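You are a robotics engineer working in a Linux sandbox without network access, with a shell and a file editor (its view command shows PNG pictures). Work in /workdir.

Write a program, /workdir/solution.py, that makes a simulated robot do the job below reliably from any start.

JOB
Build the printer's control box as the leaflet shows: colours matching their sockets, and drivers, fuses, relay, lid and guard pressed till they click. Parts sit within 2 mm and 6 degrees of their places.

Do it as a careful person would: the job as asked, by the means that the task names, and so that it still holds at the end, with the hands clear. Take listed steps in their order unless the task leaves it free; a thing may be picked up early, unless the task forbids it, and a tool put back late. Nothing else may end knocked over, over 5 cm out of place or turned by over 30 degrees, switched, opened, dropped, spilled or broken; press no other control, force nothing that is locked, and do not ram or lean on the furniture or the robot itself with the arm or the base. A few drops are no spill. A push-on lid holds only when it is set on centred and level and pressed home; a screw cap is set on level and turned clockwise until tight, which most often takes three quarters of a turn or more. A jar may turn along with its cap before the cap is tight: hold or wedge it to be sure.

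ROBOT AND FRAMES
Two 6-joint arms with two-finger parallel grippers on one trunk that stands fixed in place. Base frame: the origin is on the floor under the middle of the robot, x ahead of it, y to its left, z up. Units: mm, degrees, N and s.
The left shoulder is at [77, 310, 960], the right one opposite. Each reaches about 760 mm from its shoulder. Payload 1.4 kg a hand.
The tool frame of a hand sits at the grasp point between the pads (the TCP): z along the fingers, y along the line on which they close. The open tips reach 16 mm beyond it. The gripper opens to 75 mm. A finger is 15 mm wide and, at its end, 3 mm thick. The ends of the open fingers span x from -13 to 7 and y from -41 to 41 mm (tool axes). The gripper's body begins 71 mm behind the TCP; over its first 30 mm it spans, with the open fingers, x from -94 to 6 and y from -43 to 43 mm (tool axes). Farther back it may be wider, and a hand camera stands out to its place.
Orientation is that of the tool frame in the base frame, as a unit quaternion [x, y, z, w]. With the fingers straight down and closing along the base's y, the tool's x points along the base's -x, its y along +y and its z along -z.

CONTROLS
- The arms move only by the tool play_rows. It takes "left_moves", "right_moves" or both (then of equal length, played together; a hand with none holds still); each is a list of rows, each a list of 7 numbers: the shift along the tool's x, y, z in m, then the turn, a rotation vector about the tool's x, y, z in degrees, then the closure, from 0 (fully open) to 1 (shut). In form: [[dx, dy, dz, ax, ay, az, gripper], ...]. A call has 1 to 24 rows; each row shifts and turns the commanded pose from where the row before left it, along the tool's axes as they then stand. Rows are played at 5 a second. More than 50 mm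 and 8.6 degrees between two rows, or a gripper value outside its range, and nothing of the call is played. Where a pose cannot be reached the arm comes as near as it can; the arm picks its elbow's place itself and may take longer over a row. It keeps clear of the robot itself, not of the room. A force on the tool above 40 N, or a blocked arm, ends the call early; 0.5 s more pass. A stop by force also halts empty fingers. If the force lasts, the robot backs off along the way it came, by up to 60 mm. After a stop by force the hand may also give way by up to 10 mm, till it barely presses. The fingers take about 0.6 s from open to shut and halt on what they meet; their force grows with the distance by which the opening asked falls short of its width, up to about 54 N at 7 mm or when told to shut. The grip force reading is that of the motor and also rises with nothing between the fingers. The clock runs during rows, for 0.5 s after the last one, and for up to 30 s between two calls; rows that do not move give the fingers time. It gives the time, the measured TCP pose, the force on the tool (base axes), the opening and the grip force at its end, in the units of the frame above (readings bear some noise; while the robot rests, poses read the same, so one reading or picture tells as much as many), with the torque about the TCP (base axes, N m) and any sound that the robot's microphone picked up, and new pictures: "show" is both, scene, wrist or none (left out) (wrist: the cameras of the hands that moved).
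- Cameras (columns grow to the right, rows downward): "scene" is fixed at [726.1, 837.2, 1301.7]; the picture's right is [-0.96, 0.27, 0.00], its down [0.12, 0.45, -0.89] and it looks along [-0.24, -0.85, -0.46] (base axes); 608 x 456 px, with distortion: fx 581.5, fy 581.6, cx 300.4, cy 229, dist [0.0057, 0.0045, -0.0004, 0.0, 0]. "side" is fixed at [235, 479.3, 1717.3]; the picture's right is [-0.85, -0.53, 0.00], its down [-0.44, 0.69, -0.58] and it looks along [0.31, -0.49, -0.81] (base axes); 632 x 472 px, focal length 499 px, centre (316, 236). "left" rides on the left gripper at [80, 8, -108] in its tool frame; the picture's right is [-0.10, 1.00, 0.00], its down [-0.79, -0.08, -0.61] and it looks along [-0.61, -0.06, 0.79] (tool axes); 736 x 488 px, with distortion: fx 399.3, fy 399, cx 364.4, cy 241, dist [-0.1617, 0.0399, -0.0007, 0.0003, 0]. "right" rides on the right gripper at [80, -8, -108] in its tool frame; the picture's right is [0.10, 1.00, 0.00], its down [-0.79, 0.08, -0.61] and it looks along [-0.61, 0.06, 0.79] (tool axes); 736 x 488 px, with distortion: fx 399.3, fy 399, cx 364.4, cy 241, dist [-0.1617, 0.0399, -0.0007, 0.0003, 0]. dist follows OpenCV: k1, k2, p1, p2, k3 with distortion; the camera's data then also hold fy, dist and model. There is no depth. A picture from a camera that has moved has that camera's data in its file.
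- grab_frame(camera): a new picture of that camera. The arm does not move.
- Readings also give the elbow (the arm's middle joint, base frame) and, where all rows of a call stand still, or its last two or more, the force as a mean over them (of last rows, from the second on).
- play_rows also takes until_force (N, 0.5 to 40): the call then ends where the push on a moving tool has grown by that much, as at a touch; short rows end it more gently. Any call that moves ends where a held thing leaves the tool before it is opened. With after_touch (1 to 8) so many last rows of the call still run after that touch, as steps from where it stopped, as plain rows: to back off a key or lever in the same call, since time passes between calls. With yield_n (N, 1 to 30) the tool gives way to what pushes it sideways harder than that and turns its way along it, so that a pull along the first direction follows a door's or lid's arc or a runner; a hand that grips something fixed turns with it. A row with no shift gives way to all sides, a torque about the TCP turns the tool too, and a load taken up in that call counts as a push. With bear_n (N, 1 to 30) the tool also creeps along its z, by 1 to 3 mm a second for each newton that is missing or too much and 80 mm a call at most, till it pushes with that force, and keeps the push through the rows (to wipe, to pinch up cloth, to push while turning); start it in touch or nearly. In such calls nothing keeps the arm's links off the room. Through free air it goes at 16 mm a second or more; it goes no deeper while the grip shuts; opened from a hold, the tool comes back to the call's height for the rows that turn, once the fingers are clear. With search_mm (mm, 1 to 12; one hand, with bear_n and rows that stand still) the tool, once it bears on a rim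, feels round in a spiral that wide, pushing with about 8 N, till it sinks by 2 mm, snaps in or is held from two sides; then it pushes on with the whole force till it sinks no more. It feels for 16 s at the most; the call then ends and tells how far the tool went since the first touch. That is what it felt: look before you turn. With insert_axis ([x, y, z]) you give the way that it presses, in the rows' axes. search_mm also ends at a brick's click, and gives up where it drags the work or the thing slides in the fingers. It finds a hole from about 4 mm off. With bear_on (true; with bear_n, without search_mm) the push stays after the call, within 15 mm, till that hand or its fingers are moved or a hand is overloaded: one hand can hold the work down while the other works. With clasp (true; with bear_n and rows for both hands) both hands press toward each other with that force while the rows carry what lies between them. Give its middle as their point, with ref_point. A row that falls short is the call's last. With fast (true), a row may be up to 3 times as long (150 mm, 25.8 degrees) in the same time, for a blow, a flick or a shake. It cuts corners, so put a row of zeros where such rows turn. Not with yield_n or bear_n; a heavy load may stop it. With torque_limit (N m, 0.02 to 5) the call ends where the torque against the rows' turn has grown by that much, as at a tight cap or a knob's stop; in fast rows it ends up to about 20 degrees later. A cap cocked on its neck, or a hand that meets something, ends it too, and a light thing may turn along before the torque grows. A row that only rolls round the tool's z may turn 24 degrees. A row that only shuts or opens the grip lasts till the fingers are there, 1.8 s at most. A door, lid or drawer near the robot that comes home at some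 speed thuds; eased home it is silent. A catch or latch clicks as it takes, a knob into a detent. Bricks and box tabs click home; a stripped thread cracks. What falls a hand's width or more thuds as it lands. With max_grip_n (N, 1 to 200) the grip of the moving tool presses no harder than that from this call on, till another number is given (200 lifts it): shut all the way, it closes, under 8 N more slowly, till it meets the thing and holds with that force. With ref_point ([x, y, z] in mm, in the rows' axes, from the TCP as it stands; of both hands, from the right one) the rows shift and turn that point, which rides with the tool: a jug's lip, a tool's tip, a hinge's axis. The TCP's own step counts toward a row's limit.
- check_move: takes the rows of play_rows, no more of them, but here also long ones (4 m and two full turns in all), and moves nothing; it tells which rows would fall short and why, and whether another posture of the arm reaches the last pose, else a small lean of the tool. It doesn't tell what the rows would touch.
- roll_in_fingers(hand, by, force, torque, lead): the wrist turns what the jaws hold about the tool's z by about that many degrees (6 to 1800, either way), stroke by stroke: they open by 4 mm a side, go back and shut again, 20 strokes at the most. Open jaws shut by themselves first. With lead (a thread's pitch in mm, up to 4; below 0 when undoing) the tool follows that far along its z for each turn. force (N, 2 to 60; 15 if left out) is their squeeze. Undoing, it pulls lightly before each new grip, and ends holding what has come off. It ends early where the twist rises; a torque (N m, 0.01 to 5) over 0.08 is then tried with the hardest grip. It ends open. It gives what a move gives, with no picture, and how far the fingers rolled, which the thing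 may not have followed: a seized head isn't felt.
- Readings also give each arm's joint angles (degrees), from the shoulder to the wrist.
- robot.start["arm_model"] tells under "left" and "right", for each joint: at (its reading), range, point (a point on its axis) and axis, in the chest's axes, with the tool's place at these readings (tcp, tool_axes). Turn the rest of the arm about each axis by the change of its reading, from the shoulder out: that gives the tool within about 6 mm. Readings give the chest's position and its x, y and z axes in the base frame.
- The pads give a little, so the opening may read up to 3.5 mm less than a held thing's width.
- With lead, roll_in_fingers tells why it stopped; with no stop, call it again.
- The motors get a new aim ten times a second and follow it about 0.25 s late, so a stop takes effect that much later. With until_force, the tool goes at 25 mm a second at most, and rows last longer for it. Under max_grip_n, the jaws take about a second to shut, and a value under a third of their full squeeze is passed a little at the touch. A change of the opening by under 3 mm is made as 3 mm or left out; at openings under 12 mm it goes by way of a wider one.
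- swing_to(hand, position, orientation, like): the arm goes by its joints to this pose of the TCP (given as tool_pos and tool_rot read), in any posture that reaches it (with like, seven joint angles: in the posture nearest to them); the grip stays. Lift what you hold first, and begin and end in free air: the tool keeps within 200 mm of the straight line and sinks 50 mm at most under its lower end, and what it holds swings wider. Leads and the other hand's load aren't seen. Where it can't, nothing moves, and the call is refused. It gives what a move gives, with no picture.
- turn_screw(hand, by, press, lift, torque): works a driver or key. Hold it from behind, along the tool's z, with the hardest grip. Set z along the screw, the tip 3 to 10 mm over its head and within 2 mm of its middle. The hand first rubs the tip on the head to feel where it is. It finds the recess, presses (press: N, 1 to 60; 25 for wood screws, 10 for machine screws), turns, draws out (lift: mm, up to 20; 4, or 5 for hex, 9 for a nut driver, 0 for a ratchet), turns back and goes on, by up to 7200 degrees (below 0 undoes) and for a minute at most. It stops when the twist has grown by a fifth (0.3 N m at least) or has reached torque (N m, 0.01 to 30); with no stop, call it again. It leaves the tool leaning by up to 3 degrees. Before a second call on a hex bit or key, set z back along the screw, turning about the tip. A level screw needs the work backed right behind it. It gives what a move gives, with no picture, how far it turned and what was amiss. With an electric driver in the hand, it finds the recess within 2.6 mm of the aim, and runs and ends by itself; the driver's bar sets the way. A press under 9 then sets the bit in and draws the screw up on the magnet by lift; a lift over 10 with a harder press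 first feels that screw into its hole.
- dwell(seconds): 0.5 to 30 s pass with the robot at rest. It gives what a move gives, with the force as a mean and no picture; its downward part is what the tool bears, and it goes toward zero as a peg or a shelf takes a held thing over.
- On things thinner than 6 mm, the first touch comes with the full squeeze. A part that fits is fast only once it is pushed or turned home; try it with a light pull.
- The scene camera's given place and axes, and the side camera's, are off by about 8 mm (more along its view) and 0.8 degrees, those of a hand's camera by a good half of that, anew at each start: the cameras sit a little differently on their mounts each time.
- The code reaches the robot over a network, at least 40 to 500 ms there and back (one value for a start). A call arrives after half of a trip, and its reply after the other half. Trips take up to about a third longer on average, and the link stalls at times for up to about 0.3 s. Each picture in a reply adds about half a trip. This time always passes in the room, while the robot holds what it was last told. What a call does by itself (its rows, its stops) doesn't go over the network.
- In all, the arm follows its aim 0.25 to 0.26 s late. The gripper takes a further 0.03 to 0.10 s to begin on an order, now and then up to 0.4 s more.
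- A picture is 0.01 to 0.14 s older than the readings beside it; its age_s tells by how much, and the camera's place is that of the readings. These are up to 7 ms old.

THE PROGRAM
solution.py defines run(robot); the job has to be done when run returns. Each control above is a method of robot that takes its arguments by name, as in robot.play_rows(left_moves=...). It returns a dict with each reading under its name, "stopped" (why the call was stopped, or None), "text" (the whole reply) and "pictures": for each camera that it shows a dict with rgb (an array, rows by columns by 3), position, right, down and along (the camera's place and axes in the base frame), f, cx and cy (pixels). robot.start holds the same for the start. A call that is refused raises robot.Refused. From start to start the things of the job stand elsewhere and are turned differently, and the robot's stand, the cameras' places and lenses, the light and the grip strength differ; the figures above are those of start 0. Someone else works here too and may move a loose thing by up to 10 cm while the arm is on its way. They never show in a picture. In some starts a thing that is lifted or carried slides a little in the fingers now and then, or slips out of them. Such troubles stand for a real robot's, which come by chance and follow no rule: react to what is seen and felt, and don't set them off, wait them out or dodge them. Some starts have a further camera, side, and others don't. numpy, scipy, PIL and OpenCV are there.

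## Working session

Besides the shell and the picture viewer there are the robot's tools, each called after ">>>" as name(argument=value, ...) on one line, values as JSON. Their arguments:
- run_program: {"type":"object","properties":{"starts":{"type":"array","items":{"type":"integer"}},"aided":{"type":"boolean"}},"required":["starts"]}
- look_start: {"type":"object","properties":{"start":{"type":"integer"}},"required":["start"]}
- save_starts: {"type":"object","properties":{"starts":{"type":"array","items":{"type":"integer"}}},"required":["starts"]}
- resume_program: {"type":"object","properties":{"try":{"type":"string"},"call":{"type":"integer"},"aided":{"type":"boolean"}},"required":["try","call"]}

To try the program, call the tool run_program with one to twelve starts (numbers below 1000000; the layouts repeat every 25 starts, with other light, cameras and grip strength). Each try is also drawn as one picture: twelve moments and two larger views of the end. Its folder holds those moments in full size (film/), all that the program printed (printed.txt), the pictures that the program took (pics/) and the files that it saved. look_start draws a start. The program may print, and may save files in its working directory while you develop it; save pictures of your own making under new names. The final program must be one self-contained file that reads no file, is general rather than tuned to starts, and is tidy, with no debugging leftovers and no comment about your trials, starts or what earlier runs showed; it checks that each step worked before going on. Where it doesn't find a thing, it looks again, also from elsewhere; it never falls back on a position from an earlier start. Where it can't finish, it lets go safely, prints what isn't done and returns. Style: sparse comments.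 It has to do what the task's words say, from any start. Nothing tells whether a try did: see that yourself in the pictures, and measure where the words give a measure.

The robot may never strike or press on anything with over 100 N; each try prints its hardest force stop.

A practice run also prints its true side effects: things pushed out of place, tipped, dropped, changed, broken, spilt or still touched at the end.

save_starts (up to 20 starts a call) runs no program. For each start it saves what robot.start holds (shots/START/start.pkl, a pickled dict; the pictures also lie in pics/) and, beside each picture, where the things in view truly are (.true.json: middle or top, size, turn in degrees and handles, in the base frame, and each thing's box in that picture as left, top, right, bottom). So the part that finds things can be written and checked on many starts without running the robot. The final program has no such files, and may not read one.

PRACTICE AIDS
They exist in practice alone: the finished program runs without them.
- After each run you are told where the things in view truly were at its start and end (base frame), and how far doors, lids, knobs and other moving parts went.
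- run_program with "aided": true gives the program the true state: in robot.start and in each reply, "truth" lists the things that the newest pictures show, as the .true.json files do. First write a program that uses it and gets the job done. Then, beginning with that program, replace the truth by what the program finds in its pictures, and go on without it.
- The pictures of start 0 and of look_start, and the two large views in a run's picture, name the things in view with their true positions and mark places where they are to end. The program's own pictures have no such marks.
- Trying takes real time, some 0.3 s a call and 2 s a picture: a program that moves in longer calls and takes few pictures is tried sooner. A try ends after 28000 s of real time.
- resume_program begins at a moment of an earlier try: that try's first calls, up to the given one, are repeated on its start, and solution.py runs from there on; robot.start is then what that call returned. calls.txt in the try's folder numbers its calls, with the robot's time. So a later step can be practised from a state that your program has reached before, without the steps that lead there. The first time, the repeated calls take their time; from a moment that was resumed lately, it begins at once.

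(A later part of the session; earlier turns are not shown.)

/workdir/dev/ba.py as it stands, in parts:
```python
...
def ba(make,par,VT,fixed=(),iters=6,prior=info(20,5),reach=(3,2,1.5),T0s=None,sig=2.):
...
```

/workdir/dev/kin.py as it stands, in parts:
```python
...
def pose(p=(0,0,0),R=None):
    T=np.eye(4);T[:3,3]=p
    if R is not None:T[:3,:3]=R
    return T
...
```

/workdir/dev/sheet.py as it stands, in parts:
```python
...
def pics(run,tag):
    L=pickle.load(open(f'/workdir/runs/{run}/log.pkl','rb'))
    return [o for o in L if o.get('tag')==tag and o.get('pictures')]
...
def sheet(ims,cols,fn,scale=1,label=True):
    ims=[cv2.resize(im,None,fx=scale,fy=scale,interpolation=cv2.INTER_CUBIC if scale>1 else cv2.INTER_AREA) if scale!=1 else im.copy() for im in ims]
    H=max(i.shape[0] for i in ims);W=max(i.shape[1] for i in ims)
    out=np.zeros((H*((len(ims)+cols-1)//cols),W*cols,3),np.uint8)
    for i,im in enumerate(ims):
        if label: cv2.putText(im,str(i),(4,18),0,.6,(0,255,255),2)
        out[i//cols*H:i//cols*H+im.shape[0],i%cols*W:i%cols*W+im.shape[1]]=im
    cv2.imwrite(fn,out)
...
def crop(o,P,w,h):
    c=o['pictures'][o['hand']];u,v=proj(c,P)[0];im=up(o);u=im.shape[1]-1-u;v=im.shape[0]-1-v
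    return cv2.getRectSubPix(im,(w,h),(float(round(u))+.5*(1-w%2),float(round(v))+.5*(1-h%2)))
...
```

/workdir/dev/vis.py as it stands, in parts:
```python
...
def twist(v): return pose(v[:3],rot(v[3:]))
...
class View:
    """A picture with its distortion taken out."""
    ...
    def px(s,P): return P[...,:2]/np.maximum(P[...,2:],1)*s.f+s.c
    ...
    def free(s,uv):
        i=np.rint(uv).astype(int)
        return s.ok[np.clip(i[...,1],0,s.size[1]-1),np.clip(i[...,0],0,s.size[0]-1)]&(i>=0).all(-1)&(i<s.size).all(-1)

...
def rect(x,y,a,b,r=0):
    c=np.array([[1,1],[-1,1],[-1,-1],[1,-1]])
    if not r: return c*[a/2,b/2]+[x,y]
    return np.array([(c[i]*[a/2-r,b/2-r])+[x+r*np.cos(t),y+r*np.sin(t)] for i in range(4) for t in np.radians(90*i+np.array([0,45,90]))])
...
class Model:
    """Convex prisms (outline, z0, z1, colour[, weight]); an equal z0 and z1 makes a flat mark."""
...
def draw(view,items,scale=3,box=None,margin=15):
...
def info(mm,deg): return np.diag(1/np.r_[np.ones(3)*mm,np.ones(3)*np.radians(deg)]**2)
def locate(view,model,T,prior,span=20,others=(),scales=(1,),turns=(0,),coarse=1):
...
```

```bash
cd /workdir; for i in 1 2 3 4 5 6 7 8; do echo "--- t$i"; cat dev/t$i.py | head -40; done; cat tools_list.py; cat solution.py; ls v
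```

```text
--- t1
import sys,time;sys.path.insert(0,'/workdir/dev')
from vis import *;from sheet import *
np.set_printoptions(precision=2,suppress=True,linewidth=170)
GREEN=(20,85,35)
B=Model([(rect(0,0,110,82,3),0,1.6,GREEN)],2)
P=pics('004_start6','board');W=pose([387,133,754],Rz(-88))
out=[];Ts=[]
for o in P:
    v=View(o['pictures']['left']);T=inv(v.given)@W
    t=time.time();s,T1=sweep(v,B,T,40,scale=2);t1=time.time()
    T2,H,sc,E=fit(v,B,T1,info(20,5),reach=(12,8,5,3,2,1.5))
    print(s,sc,untwist(inv(T)@T2)*[1,1,1,57,57,57],t1-t,time.time()-t1)
    out.append(draw(v,[(B,T2)],1));Ts.append(T2)
sheet(out,5,'v/a.png')
pickle.dump(Ts,open('v/boardT.pkl','wb'))
--- t2
import sys,time;sys.path.insert(0,'/workdir/dev')
from vis import *;from sheet import *
P=pics('004_start6','board');Ts=pickle.load(open('v/boardT.pkl','rb'))
VT=[(View(o['pictures']['left']),T) for i,(o,T) in enumerate(zip(P,Ts)) if i in(0,1,3,4,6,9,12,13,16)]
box=(-58,58,-44,44)
sheet([grid(mosaic(VT,box,z,8),*box,8) for z in(1.6,6.6,8.6,21.6)],2,'v/a.png',label=False)
--- t3
import sys,time;sys.path.insert(0,'/workdir/dev')
from ba import *
GREEN=(20,85,35);RED=(190,40,40);BLACK=(25,25,25);YEL=(215,185,50);BLUE=(30,75,185);GOLD=(200,170,100);DARK=(5,5,5);STEEL=(170,165,160)
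def make(t,zs,dx,dp,dh,dy,sw,sl,qw,ql,f1,f2,fy,fw,fl,fz,gl,gw,r1,r2,ry,rl,rz,hl,hx,hy,hw,hd,hz,ring,hole,ox,oy,o2,cx,cy,cs,cz,ux,uw,ul,uz,kx,k1,k2,kr,kz,L,W):
    p=[(rect(0,0,L,W,2),0,t,GREEN)]
    for x,y in((-ox,-oy),(ox,-oy),(-ox,oy),(ox,o2)): p+=[(disc(x,y,ring),t,t,GOLD),(disc(x,y,hole),t,t,DARK)]
    def strip(x,y,w,l,z,c,a,b): return [(rect(x,y,w,l),t,z,c),(rect(x,y,a,b),z,z,DARK)]
    for i in range(4):
        x=dx+(i-1.5)*dp
        p+=strip(x-dh,dy,sw,sl,zs,RED,qw,ql)+strip(x+dh,dy,sw,sl,zs,BLACK,qw,ql)
    p+=strip(f1,fy,fw,fl,fz,RED,gw,gl)+strip(f2,fy,fw,fl,fz,YEL,gw,gl)+strip(r1,ry,fw,rl,rz,BLUE,gw,hl)+strip(r2,ry,fw,rl,rz,BLUE,gw,hl)
    p+=[(rect(hx,hy,hw,hd),t,hz,DARK),(rect(cx,cy,cs,cs),t,cz,BLACK),(rect(ux,-20,uw,ul),t,uz,STEEL),(disc(kx,k1,kr),t,kz,STEEL,.3),(disc(kx,k2,kr),t,kz,STEEL,.3)]
    return Model(p,2)
par=dict(t=1.6,zs=8.6,dx=-.5,dp=24,dh=6.35,dy=21.5,sw=5,sl=22.5,qw=1.6,ql=19,f1=-38.3,f2=-20.3,fy=-20,fw=5.2,fl=19.5,fz=8.6,gl=16,gw=1.7,r1=27,r2=37,ry=-20,rl=17,rz=8.6,hl=14,hx=2,hy=-9,hw=20,hd=14,hz=21.6,ring=4,hole=2.2,ox=50,oy=36,o2=4,cx=2,cy=-28,cs=12,cz=2.8,ux=51,uw=7,ul=12,uz=7,kx=-50,k1=6,k2=-4,kr=3,kz=8.6,L=110,W=82)
P=pics('004_start6','board');Ts=pickle.load(open('v/boardT.pkl','rb'))
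W=pose([387,133,754],Rz(-88));M=make(**par);VT=[]
for o in P:
    v=View(o['pictures']['left']);T=inv(v.given)@W@twist(np.array([-7,-5,-7,-4.8/57,.8/57,4.2/57]))
    s,T=sweep(v,M,T,40,scale=2);T,H,sc,E=fit(v,M,T,info(20,5),reach=(8,5,3,2));VT.append((v,T))
par,VT=ba(make,par,VT,fixed=('t','ox','oy'))
M=make(**par)
sheet([draw(v,[(M,T)],3) for v,T in [VT[0],VT[15]]],2,'v/a.png')
pickle.dump([T for v,T in VT],open('v/boardT.pkl','wb'))
--- t4
import sys,time;sys.path.insert(0,'/workdir/dev')
from ba import *
BLUE=(30,75,185);ORANGE=(225,100,30);DARK=(5,5,5);STEEL=(170,165,160);BLACK=(25,25,25)
def case(L,W,H,w,fl,pr,pz,nr,nz,ox,oy,o2):
    p=[(rect(0,0,L-1,W-1),0,fl,BLUE,0)]
    for s in(1,-1): p+=[(rect(0,s*(W-w)/2,L,w),0,H,BLUE),(rect(s*(L-w)/2,0,w,W),0,H,BLUE)]
    for x,y in((-ox,-oy),(ox,-oy),(-ox,oy),(ox,o2)): p+=[(disc(x,y,pr),fl,pz,BLUE),(disc(x,y,nr,8),pz,nz,BLUE)]
    return Model(p,2)
def lid(L,W,H,bx,by,bw,bz,r,px,pr,pz,br):
    p=[(rect(0,0,L,W,2),0,H,ORANGE),(rect(bx,by,bw,bw,br),H,bz,ORANGE),(disc(bx,by,r,24),bz,bz,(120,45,10))]
    p+=[(disc(bx+a*px,by+b*px,pr,8),bz,pz,STEEL) for a in(1,-1) for b in(1,-1)]
    return Model(p,2)
if __name__=='__main__':
  for tag,make,par,W,fixed in [('case',case,dict(L=124,W=96,H=22,w=2.5,fl=2,pr=4,pz=8,nr=1.6,nz=14,ox=49.5,oy=35.5,o2=4),pose([411,-39,750],Rz(-89)),('L','W')),('lid',lid,dict(L=124,W=96,H=30,bx=0,by=0,bw=50,bz=40,r=17,px=16,pr=1.5,pz=55,br=4),pose([384,-217,754],Rz(33)),('L','W','H'))]:
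    M=make(**par);VT=[];out=[]
    for o in pics('004_start6',tag):
        v=View(o['pictures']['right']);T=inv(v.given)@W
        T1,H,sc,E=locate(v,M,T,info(20,5),40,scales=(.94,1,1.06),turns=(-5,0,5),coarse=2);VT.append((v,T1))
        print(sc,untwist(inv(W)@v.given@T1)*[1,1,1,57,57,57]);out.append(draw(v,[(M,T1)],1))
    sheet(out,5,f'v/{tag}.png')
    pickle.dump([T for v,T in VT],open(f'v/{tag}T.pkl','wb'))
  a,b=cv2.imread('v/case.png'),cv2.imread('v/lid.png');sheet([a,b],1,'v/a.png',label=False)
--- t5
import sys,time;sys.path.insert(0,'/workdir/dev')
from ba import *
BLUE=(30,75,185);ORANGE=(225,100,30);DARK=(5,5,5);STEEL=(170,165,160);BLACK=(25,25,25)
def case(L,W,H,w,fl,pr,pz,nr,nz,ox,oy,o2):
    p=[(rect(0,0,L,W),0,fl,BLUE)]
    for s in(1,-1): p+=[(rect(0,s*(W-w)/2,L,w),fl,H,BLUE),(rect(s*(L-w)/2,0,w,W-2*w),fl,H,BLUE)]
    for x,y in((-ox,-oy),(ox,-oy),(-ox,oy),(ox,o2)): p+=[(disc(x,y,pr),fl,pz,BLUE),(disc(x,y,nr,8),pz,nz,BLUE)]
    return Model(p,2)
def lid(L,W,H,z0,bx,by,bw,bz,r,px,pr,pz,br):
    p=[(rect(0,0,L,W,2),z0,H,ORANGE),(rect(bx,by,bw,bw,br),H,bz,ORANGE),(disc(bx,by,r,24),bz,bz,(120,45,10))]
    p+=[(disc(bx+a*px,by+b*px,pr,8),bz,pz,STEEL) for a in(1,-1) for b in(1,-1)]
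    return Model(p,2)
out=[]
for tag,make,par,fixed in [('case',case,dict(L=124,W=96,H=22,w=2.5,fl=2,pr=4,pz=10,nr=1.8,nz=17,ox=49.5,oy=35.5,o2=4),('L','H')),('lid',lid,dict(L=124,W=96,H=30,z0=4,bx=0,by=0,bw=50,bz=40,r=17,px=16,pr=1.5,pz=55,br=4),('L','H'))]:
    VT=[(View(o['pictures']['right']),T) for o,T in zip(pics('004_start6',tag),pickle.load(open(f'v/{tag}T.pkl','rb')))]
    par,VT=ba(make,par,VT,fixed,reach=(6,3,2,1.5))
    par,VT=ba(make,par,VT,fixed)
    M=make(**par)
    v,T=VT[7 if tag=='case' else 9]
    a=draw(v,[(M,T)],2.4);E=M.edges(v,T);box=np.r_[np.maximum(E['uv'].min(0)-15,0),E['uv'].max(0)+15].astype(int)
    out+=[a,draw(v,[],2.4,box)]
    pickle.dump([T for v,T in VT],open(f'v/{tag}T.pkl','wb'))
sheet(out,2,'v/a.png')
--- t6
import sys,time;sys.path.insert(0,'/workdir/dev')
from ba import *;from parts import *
st=pickle.load(open('shots/6/start.pkl','rb'));k=Kin(st,'left')
L=[o for o in pickle.load(open('runs/004_start6/log.pkl','rb')) if o.get('pictures') and o['hand']=='left' and o['tag'] in('fric','board')]
W=pose([387,133,754],Rz(-88));D=[]
for o in L:
    v=View(o['pictures']['left']);T=inv(v.given)@W@twist(np.array([-7,-5,-7,-4.8/57,.8/57,4.2/57]))
    T,H,sc,E=locate(v,BOARD,T,info(20,5),24,scales=(.96,1,1.04),coarse=2)
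    D.append(dict(tag=o['tag'],q=np.array(o['left_joint angles'])[USED],qc=o['qcmd'],M=reading(o,'left'),given=v.given,T=T,H=H,sc=sc))
pickle.dump(D,open('v/cal6.pkl','wb'))
for d in D:
    E=inv(d['M'])@d['given'];tool=W@inv(d['T'])@inv(E)
    q=k.ik(tool,d['q'])[0];qm=k.ik(d['M'],d['q'])[0]
    print(d['tag'],'%.2f'%d['sc'],d['qc']-d['q'],q-qm,tool[:3,3]-d['M'][:3,3])
print(E)
--- t7
import sys,time;sys.path.insert(0,'/workdir/dev')
from ba import *;from parts import *
from scipy.optimize import least_squares
st=pickle.load(open('shots/6/start.pkl','rb'));k=Kin(st,'left')
D=pickle.load(open('v/cal6.pkl','rb'));D=[d for i,d in enumerate(D) if d['tag']=='board' or i%8==0]
W0=pose([387,133,754],Rz(-88));E0=inv(D[-1]['M'])@D[-1]['given']
for d in D:
    d['qm']=k.ik(d['M'],d['q'])[0]
    T,J=k.fk(d['qm'],True);com=xf(T,[-44,0,-110]);d['lever']=(J[2]+np.cross(J[3:].T,com-T[:3,3])[:,2])*57.3/300
def model(x,d,use):
    q=d['qm']+x[:6]+use[0]*x[16:22]*np.clip((d['qc']-d['qm'])/.3,-1,1)+use[1]*x[22:28]*d['lever']+use[2]*x[28:34]*(d['qm']-[0,40,80,50,90,0])/57
    return k.fk(q)@E0@twist(np.r_[x[6:9],np.radians(x[9:12])])
for use in [(0,0,0),(1,0,0),(1,1,0),(1,0,1),(1,1,1)]:
    def f(x):
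        W=W0@twist(np.r_[x[12:15],0,0,np.radians(x[15])])
        r=[untwist(inv(W)@model(x,d,use)@d['T'])*np.r_[2,2,2,300,300,300] for d in D]
        return np.r_[np.concatenate(r),x/np.r_[[4]*6,4,4,4,.5,.5,.5,.4,.4,.3,.4,[.3]*6,[3]*6,[1]*6]]
    s=least_squares(f,np.zeros(34));r=s.fun[:6*len(D)].reshape(-1,6)/np.r_[2,2,2,300/57,300/57,300/57]
    print(use,'rms',r.std(0),'\n off',s.x[:6],'cam',s.x[6:12],'W',s.x[12:16],'\n bl',s.x[16:22],'sag',s.x[22:28],'gain',s.x[28:34])
--- t8
import sys;sys.path.insert(0,'/workdir/dev')
from ba import *
L=pickle.load(open('runs/005_start0/log.pkl','rb'))
st=pickle.load(open('shots/0/start.pkl','rb'))
rows=[]
for a,b in zip(L,L[1:]):
    if b['tag']=='step' and a['hand']==b['hand']:
        h=b['hand'];qa=np.array(a[h+'_joint angles'])[USED];qb=np.array(b[h+'_joint angles'])[USED]
        rows.append((h,b['cmd'][1,3]>200,b['n'],b['time']-a['time'],b['qcmd']-qa,b['qcmd']-qb,qb-qa))
for grp in(('left',False),('left',True),('right',False)):
    r=[x for x in rows if x[:2]==grp];print(grp,len(r))
    A=np.array([x[4] for x in r]);E=np.array([x[5] for x in r]);Mv=np.array([x[6] for x in r]);n=np.array([x[2] for x in r])
    for j in range(6):
        s=''
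        for sg in(1,-1):
            for lo,hi in((.15,1),(1,2.5),(2.5,20)):
                m=(Mv[:,j]*sg>lo)&(Mv[:,j]*sg<=hi)
                s+=' %5.2f±%.2f(%2d)'%(E[m,j].mean(),E[m,j].std(),m.sum()) if m.sum() else '               '
            s+=' |'
        st_=np.abs(Mv[:,j])<=.15
        print('  J',j,s,'stuck',A[st_,j].min().round(2) if st_.any() else '',A[st_,j].max().round(2) if st_.any() else '')
P=pics('005_start0','lookL')
sheet([up(o) for o in P[:12]],4,'v/a.png',.65)
import json,glob,pickle,sys
import numpy as np
for s in range(int(sys.argv[1]),int(sys.argv[2])):
    th={}
    for f in glob.glob(f'shots/{s}/pics/*.true.json'):
        for t in json.load(open(f))['things']:
            if 'size' not in t: print('ODD',t); continue
            th[(t['name'],tuple(t['centre']))]=t
    st=pickle.load(open(f'shots/{s}/start.pkl','rb'))
    print('==',s,list(st['pictures']),st['left_tool_pos'],st['right_tool_pos'],st.get('chest position'), st['pictures']['scene']['position'])
    out=[]
    for k in sorted(th):
        t=th[k]
        if t['name'] in('stepper driver',) and any('driver' in o for o in out): continue
        out.append(f"{t['name'].split()[-1] if 'tray' not in t['name'] else t['name'][0]+'tray'} {[int(x) for x in t['centre']]} {int(t['yaw'])}/{t['tilt']}")
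    print('   ','; '.join(out))
import sys; sys.path.insert(0,'/workdir/dev')
from arm import *
def run(robot):
    R=Arm(robot,'right');A=Arm(robot,'left')
    R.go(tool([300,-300,960]),show=None)
    rng=np.random.default_rng(0)
    A.go(tool([450,20,850],0,15),show=None);q0=A.q.copy()
    def qm(): return A.k.ik(reading(A.o,'left'),A.q)[0]*0+A.qm()
    def play(qs,still=4): return A.rows([A.k.fk(q) for q in qs],show=None,still=still)
    f=np.array([.35,1.7,1,.8,.8,.8]);d=np.array([1,1,1,-1,1,1.])
    play([q0-d*2,q0-d*3.5]);play([q0-d*1.7,q0],0)
    for i in range(5):
        print('creep',A.o['time'],q0-qm(),reading(A.o,'left')[:3,3]);play([],1)
    for name,amp,seq,still in(('fast',1,[1,1,0],4),('mid',1,[1,1,.5,0],4),('slow',1,[1,1,.6,.3,.15,.07,0],4),('mid0',1,[1,1,.5,0],0),('big',1.6,[.5,1,1,.66,.33,0],4)):
        E=[];X=[]
        for i in range(12):
            q=q0+rng.uniform(-.3,.3,6)
            play([q-d*(2*f+.8)*amp*s for s in seq],still);E.append(q-qm());X.append(reading(A.o,'left')[:3,3]-A.T[:3,3])
        print(name,np.mean(E[1:],0),np.std(E[1:],0),np.mean(X[1:],0),np.std(X[1:],0))
    for name,seq in(('dither',[1.6,-1.5,1.4,-1.3,1.2,-1.1,1,-.9,0]),('dither2',[1.6,1.6,-1.4,-1.4,1.25,1.25,-1.15,-1.15,1.05,1.05,-1,-1,0])):
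        E=[];X=[]
        for i in range(10):
            q=q0+rng.uniform(-1,1,6)
            play([q+d*f*s for s in seq]);E.append(q-qm());X.append(reading(A.o,'left')[:3,3]-A.T[:3,3])
        print(name,np.mean(E[1:],0),np.std(E[1:],0),np.mean(X[1:],0),np.std(X[1:],0))
    for hold in(1,2):
      for a in(0,.15,.3,.45,.6,.9,1.3):
        out=[]
        for sg in(1,1,1,-1,-1,-1):
            qa=qm();play([qa+sg*d*(f+a)]*hold+[qa],2);out.append((qm()-qa)*d)
        out=np.array(out)
        print('pulse',hold,a,' | '.join(' '.join('%4.1f'%x for x in out[:,j]) for j in range(6)))
a.png
b.png
boardT.pkl
c.png
cal6.pkl
case.png
caseT.pkl
lid.png
lidT.pkl
```

View /workdir/start0/pics/000_scene.png

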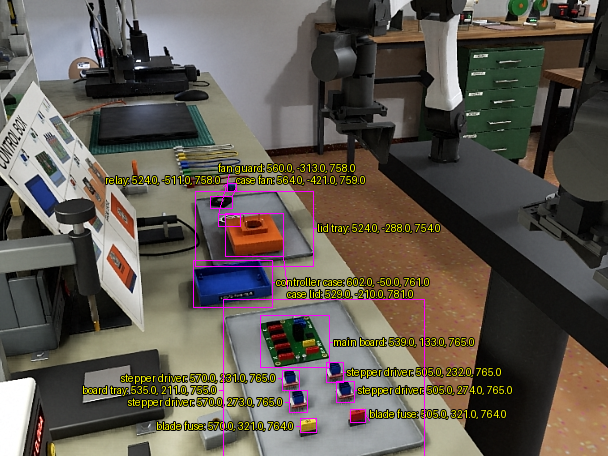

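View /workdir/start0/pics/000_side.png

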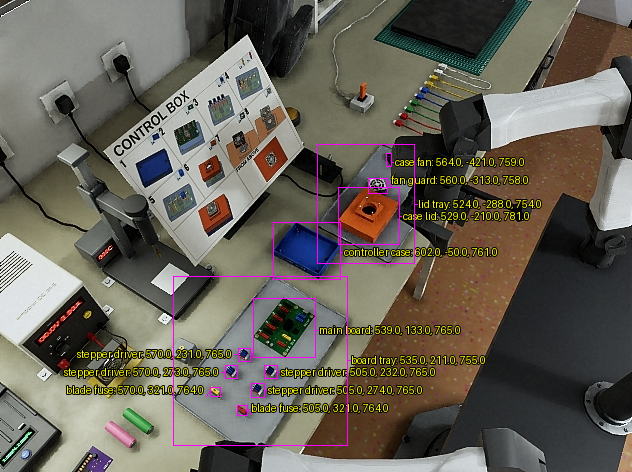

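```bash
cd /workdir; cat > dev/t9.py <<'E'
import sys;sys.path.insert(0,'/workdir/dev')
from ba import *
for tag in('drv','guard','fan','relay','fing','leaf'):
    P=pics('004_start6',tag);print(tag,len(P))
P=pics('004_start6','drv')
sheet([up(o) for o in P],4,'v/a.png',.55)
E
python dev/t9.py; cat shots/6/pics/000_left.true.json | python -c "
import json,sys
for t in json.load(sys.stdin)['things']: print(t)" | head -20
```

```text
drv 10
guard 6
fan 8
relay 6
fing 6
leaf 3
{'name': 'controller case', 'centre': [411.0, -39.0, 761.0], 'size': [124.0, 96.0, 22.0], 'yaw': -89.0, 'tilt': 0, 'foot_top_z': [750.0, 772.0], 'box': [160, 126, 319, 241]}
{'name': 'main board', 'centre': [387.0, 133.0, 765.0], 'size': [110.0, 82.0, 22.0], 'yaw': -88.0, 'tilt': 0, 'foot_top_z': [754.0, 776.0], 'box': [345, 73, 482, 182]}
{'name': 'case fan', 'centre': [334.0, -430.0, 759.0], 'size': [40.0, 40.0, 10.0], 'yaw': 150.0, 'tilt': 0, 'foot_top_z': [754.0, 764.0]}
{'name': 'stepper driver', 'centre': [347.0, 271.0, 765.0], 'size': [15.0, 20.0, 22.0], 'yaw': -88.0, 'tilt': 0, 'foot_top_z': [754.0, 776.0], 'box': [567, 51, 599, 84]}
{'name': 'stepper driver', 'centre': [348.0, 229.0, 765.0], 'size': [15.0, 20.0, 22.0], 'yaw': -88.0, 'tilt': 0, 'foot_top_z': [754.0, 776.0], 'box': [518, 59, 546, 92]}
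{'name': 'stepper driver', 'centre': [412.0, 274.0, 765.0], 'size': [15.0, 20.0, 22.0], 'yaw': -88.0, 'tilt': 0, 'foot_top_z': [754.0, 776.0], 'box': [563, 123, 590, 154]}
{'name': 'stepper driver', 'centre': [413.0, 232.0, 765.0], 'size': [15.0, 20.0, 22.0], 'yaw': -88.0, 'tilt': 0, 'foot_top_z': [754.0, 776.0], 'box': [519, 131, 542, 161]}
{'name': 'blade fuse', 'centre': [345.0, 319.0, 764.0], 'size': [6.0, 19.0, 20.0], 'yaw': -88.0, 'tilt': 2, 'foot_top_z': [754.0, 774.0], 'box': [630, 46, 653, 76]}
{'name': 'blade fuse', 'centre': [410.0, 321.0, 764.0], 'size': [6.0, 19.0, 20.0], 'yaw': -88.0, 'tilt': 2, 'foot_top_z': [754.0, 774.0], 'box': [620, 119, 637, 146]}
{'name': 'relay', 'centre': [483.0, -507.0, 758.0], 'size': [16.0, 19.0, 22.0], 'yaw': 98.0, 'tilt': 90, 'foot_top_z': [750.0, 765.0], 'box': [-21, 282, -17, 290]}
{'name': 'case lid', 'centre': [384.0, -217.0, 781.0], 'size': [124.0, 96.0, 55.0], 'yaw': 33.0, 'tilt': 0, 'foot_top_z': [754.0, 809.0], 'box': [4, 125, 154, 264]}
{'name': 'fan guard', 'centre': [361.0, -335.0, 758.0], 'size': [40.0, 40.0, 9.0], 'yaw': -51.0, 'tilt': 0, 'foot_top_z': [754.0, 763.0], 'box': [-21, 175, 12, 220]}
{'name': 'board tray', 'centre': [379.0, 210.0, 755.0], 'size': [330.0, 200.0, 10.0], 'yaw': -88.0, 'tilt': 0, 'foot_top_z': [750.0, 760.0], 'box': [282, -32, 726, 230]}
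{'name': 'lid tray', 'centre': [370.0, -301.0, 754.0], 'size': [330.0, 200.0, 9.0], 'yaw': -86.0, 'tilt': 0, 'foot_top_z': [750.0, 759.0], 'box': [-21, 53, 191, 286]}
{'name': 'brass insert', 'centre': [530.0, 290.0, 772.0], 'moves': 'slides', 'axis': [0.0, 0.0, -1.0], 'now': 0.0, 'shut_open': [0.0, 3.0], 'box': [574, 235, 583, 244]}
{'name': 'sensor block', 'centre': [530.0, 290.0, 761.0], 'size': [40.0, 40.0, 22.0], 'yaw': -82.0, 'tilt': 0, 'foot_top_z': [750.0, 772.0], 'box': [553, 209, 595, 254]}
```

View /workdir/v/a.png

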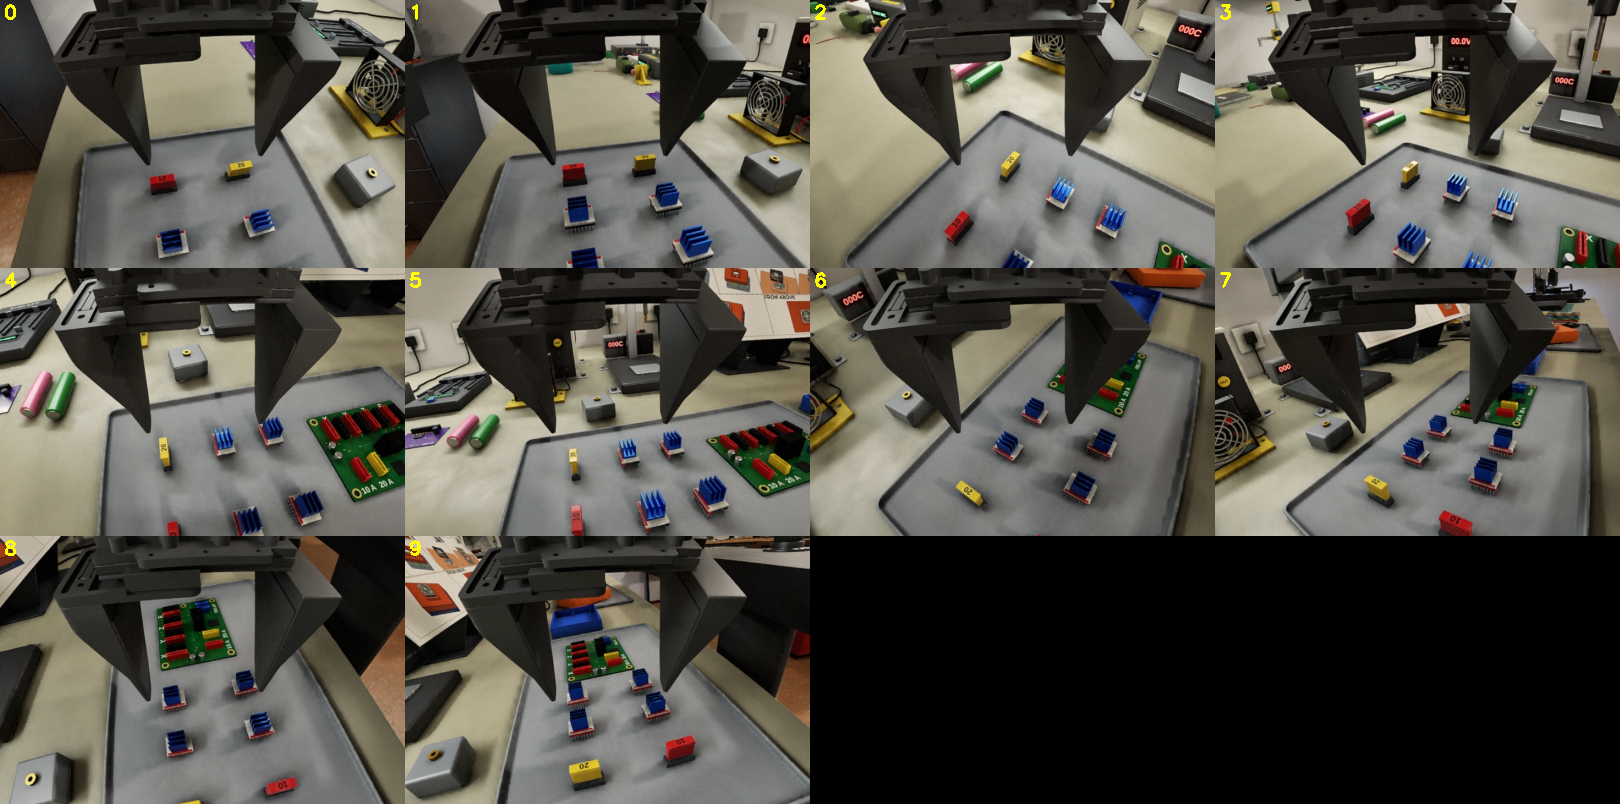

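```bash
cd /workdir; cat > dev/t9.py <<'E'
import sys;sys.path.insert(0,'/workdir/dev')
from ba import *
P=pics('004_start6','drv')
s=736/405.
def c(i,x,y,w=90):
    x=(x-i%4*405)*s;y=(y-i//4*268)*s
    return cv2.getRectSubPix(up(P[i]),(w,w),(round(x)+.5,round(y)+.5))
ims=[c(0,172,242),c(0,260,222),c(1,578,210),c(1,692,243),c(2,1062,192),c(3,1411,240),c(4,223,440),c(5,652,508),c(6,1080,486),c(7,1484,473),c(0,163,183),c(3,1358,215),c(4,165,453),c(9,587,773),c(7,1380,489)]
sheet(ims,5,'v/a.png',3.6)
E
python dev/t9.py
```

```text
(no output)
```

View /workdir/v/a.png

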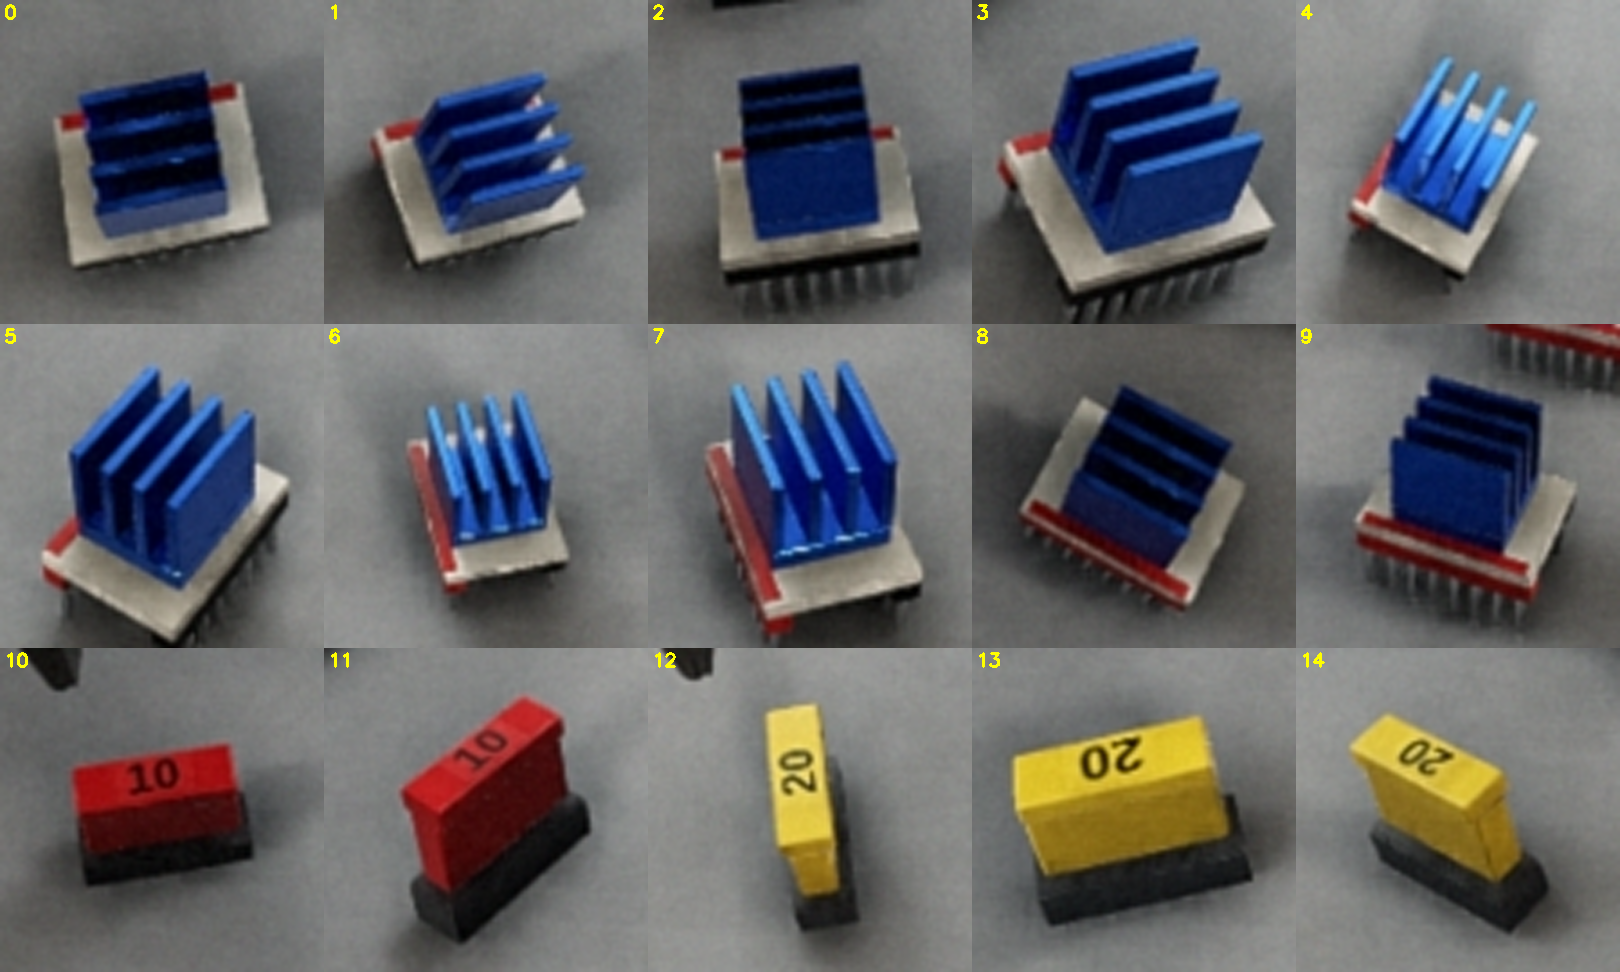

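```bash
cd /workdir; cat > dev/t10.py <<'E'
import sys,time;sys.path.insert(0,'/workdir/dev')
from ba import *;from parts import *
def driver(W,L,hz0,hz1,pz,hx,hw,hl,sx,sw,sl,fw,fl,ft,bz,top):
    p=[(rect(0,0,W,L),hz1,pz,WHITE),(rect(-hx,0,hw,hl),hz0,hz1,RED),(rect(hx,0,hw,hl),hz0,hz1,BLACK),(rect(-sx,0,sw,sl),pz,pz,RED),(rect(0,0,fw,fl),pz,bz,BLUE)]
    p+=[(rect((fw-ft)*(i/3-.5),0,ft,fl),bz,top,BLUE) for i in range(4)]
    return Model(p,1.2)
def fuse(c):
  def f(W,L,w,l,z0,z1,top,hw,hl,h0):
    return Model([(rect(0,0,W,L),z1,top,c),(rect(0,0,w,l),z0,z1,c),(rect(0,0,hw,hl),h0,z0,BLACK)],1.2)
  return f
P=pics('004_start6','drv');V=[View(o['pictures']['left']) for o in P]
par=dict(W=15.2,L=20.3,hz0=6,hz1=8.5,pz=10.1,hx=6.35,hw=2.5,hl=20.3,sx=6.3,sw=2,sl=19,fw=11,fl=12,ft=1,bz=11.6,top=22)
M=driver(**par);VT=[];out=[]
for v in V:
    for x,y in((347,271),(348,229),(412,274),(413,232)):
        T=inv(v.given)@pose([387,133,754],Rz(-88))@twist(np.array([-7,-5,-7,-4.8/57,.8/57,4.2/57]))@inv(pose([387,133,754],Rz(-88)))@pose([x,y,754],Rz(-88))
        if not v.free(v.px(T[:3,3])): continue
        T1,H,sc,E=locate(v,M,T,info(20,5),45,scales=(.9,.95,1,1.05,1.1),coarse=1)
        if sc>.45: VT.append((v,T1))
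        print('%.2f'%sc,end=' ')
print(len(VT))
par,VT=ba(driver,par,VT,fixed=('L','top'),iters=8)
M=driver(**par)
sheet([draw(v,[(M,T)],4,margin=6) for v,T in VT[:15]],5,'v/a.png')
pickle.dump([(V.index(v),T) for v,T in VT],open('v/drvT.pkl','wb'))
E
python dev/t10.py
```

```text
0.50 0.60 0.69 0.69 0.67 0.51 0.64 0.64 0.55 0.52 0.59 0.64 0.61 0.52 0.62 0.51 0.61 0.64 0.69 0.67 0.69 0.53 0.63 0.51 0.64 0.69 0.68 0.72 0.76 29
scores [0.48 0.71 0.79 0.77 0.79 0.69 0.72 0.76 0.68 0.64 0.75 0.66 0.68 0.64 0.74 0.64 0.67 0.75 0.73 0.77 0.73 0.66 0.67 0.63 0.73 0.74 0.74 0.8  0.78] rms 0.21451739336307182 bias px 0.17162443342280914
W=15.21, L=20.30, hz0=6.07, hz1=8.47, pz=10.26, hx=6.37, hw=2.53, hl=20.34, sx=6.69, sw=1.83, sl=18.99, fw=12.00, fl=12.93, ft=1.16, bz=11.91, top=22.00
```

View /workdir/v/a.png

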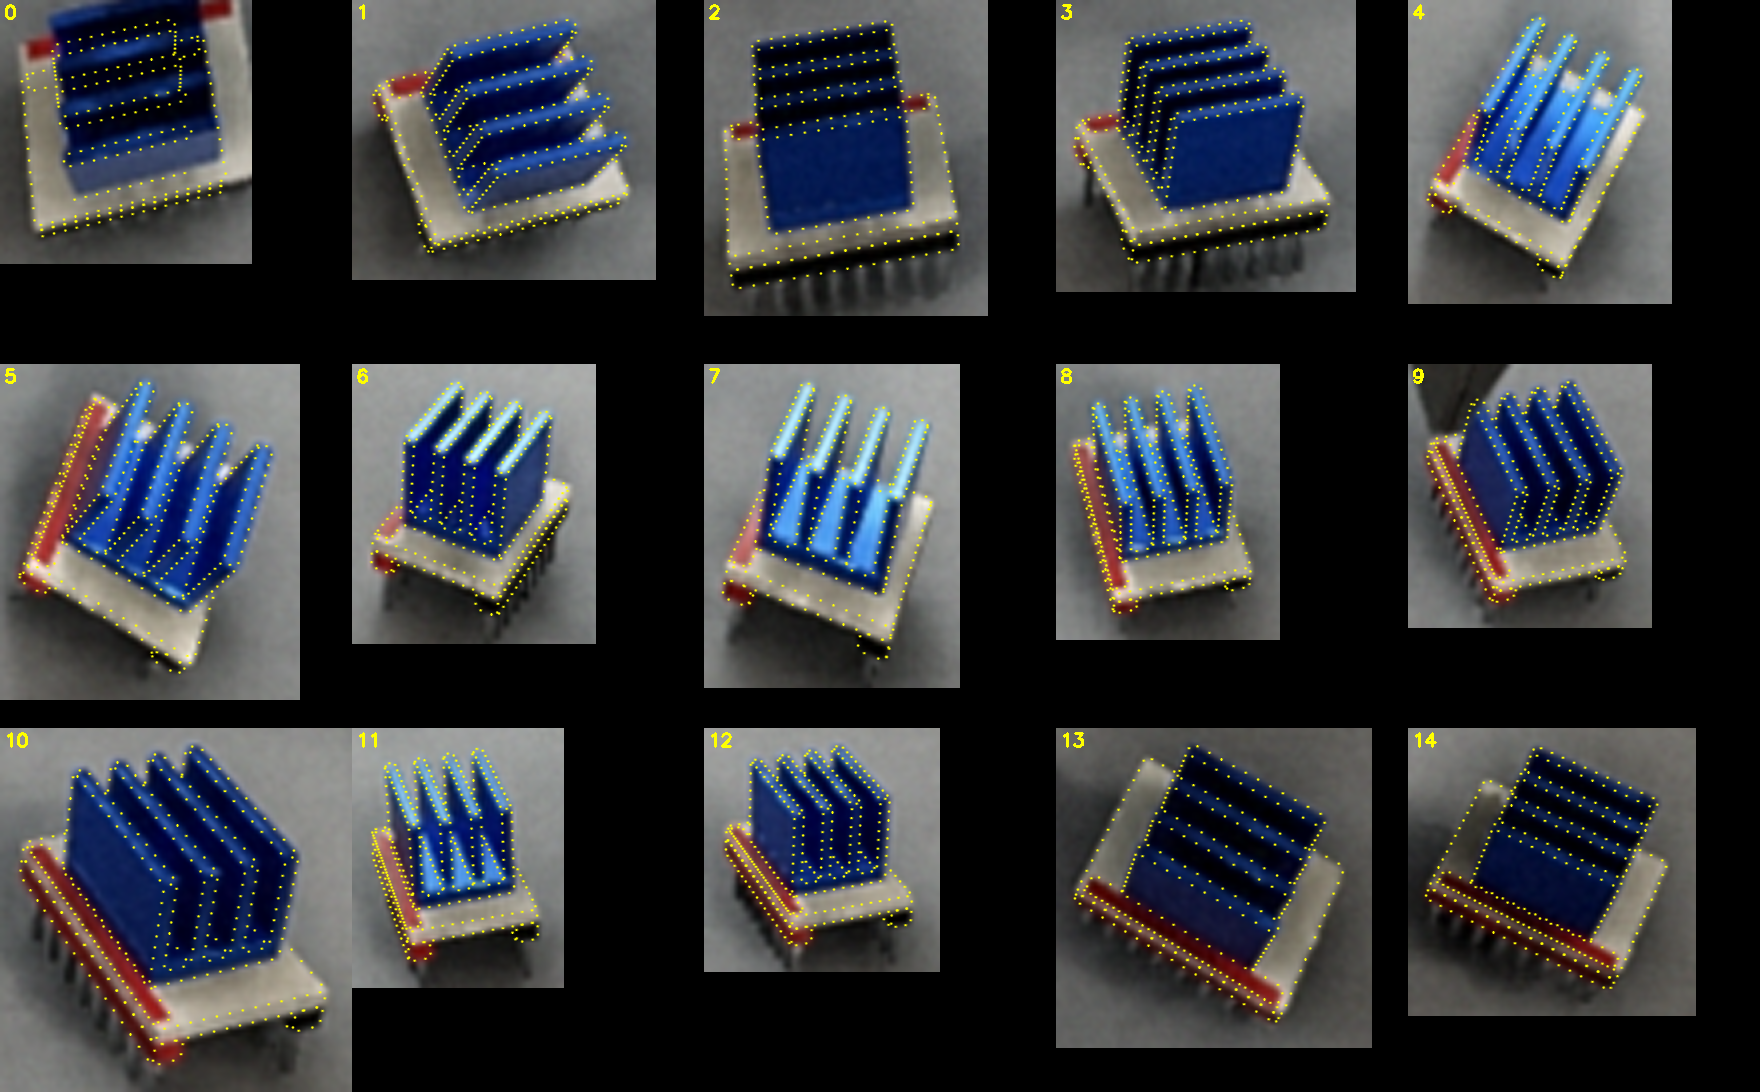

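```bash
cd /workdir; cat > dev/t11.py <<'E'
import sys,time;sys.path.insert(0,'/workdir/dev')
from ba import *;from parts import *
def fuse(c):
  def f(W,L,w,l,z0,z1,top,hw,hl,h0):
    return Model([(rect(0,0,W,L),z1,top,c),(rect(0,0,w,l),z0,z1,c),(rect(0,0,hw,hl),h0,z0,BLACK)],1.2)
  return f
P=pics('004_start6','drv');V=[View(o['pictures']['left']) for o in P]
out=[]
for c,x,y in((RED,345,319),(YELLOW,410,321)):
  par=dict(W=6,L=19,w=5,l=17,z0=6,z1=17,top=20,hw=6.5,hl=20.5,h0=0)
  M=fuse(c)(**par);VT=[]
  for v in V:
        T=inv(v.given)@pose([387,133,754],Rz(-88))@twist(np.array([-7,-5,-7,-4.8/57,.8/57,4.2/57]))@inv(pose([387,133,754],Rz(-88)))@pose([x,y,754],Rz(-88))
        if not v.free(v.px(T[:3,3])): continue
        T1,H,sc,E=locate(v,M,T,info(20,5),45,scales=(.85,.9,.95,1,1.05,1.1),coarse=1)
        if sc>.3: VT.append((v,T1))
        print('%.2f'%sc,end=' ')
  print(len(VT))
  par,VT=ba(fuse(c),par,VT,fixed=('L','top'),iters=8)
  M=fuse(c)(**par)
  out+=[draw(v,[(M,T)],4,margin=6) for v,T in VT]
sheet(out,6,'v/a.png')
ims=[]
for tag,p in(('guard',[361,-335,758]),('fan',[334,-430,759]),('relay',[483,-507,758])):
    ims+=[crop(o,p,180,180) for o in pics('004_start6',tag)]
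sheet(ims,5,'v/b.png',1.9)
E
python dev/t11.py
```

```text
0.58 0.59 0.42 0.58 0.56 0.58 6
scores [0.69 0.69 0.48 0.69 0.56 0.66] rms 0.1707262052540989 bias px 0.008528894986303964
W=6.23, L=19.00, w=4.73, l=18.76, z0=5.84, z1=16.73, top=20.00, hw=7.41, hl=21.75, h0=0.38
0.62 0.55 0.62 0.65 0.65 0.64 0.68 0.62 0.59 9
scores [0.72 0.73 0.76 0.75 0.76 0.75 0.73 0.7  0.71] rms 0.18728703608023162 bias px 0.08017673581732504
W=6.31, L=19.00, w=4.31, l=18.53, z0=6.98, z1=17.41, top=20.00, hw=7.31, hl=21.40, h0=0.60
```

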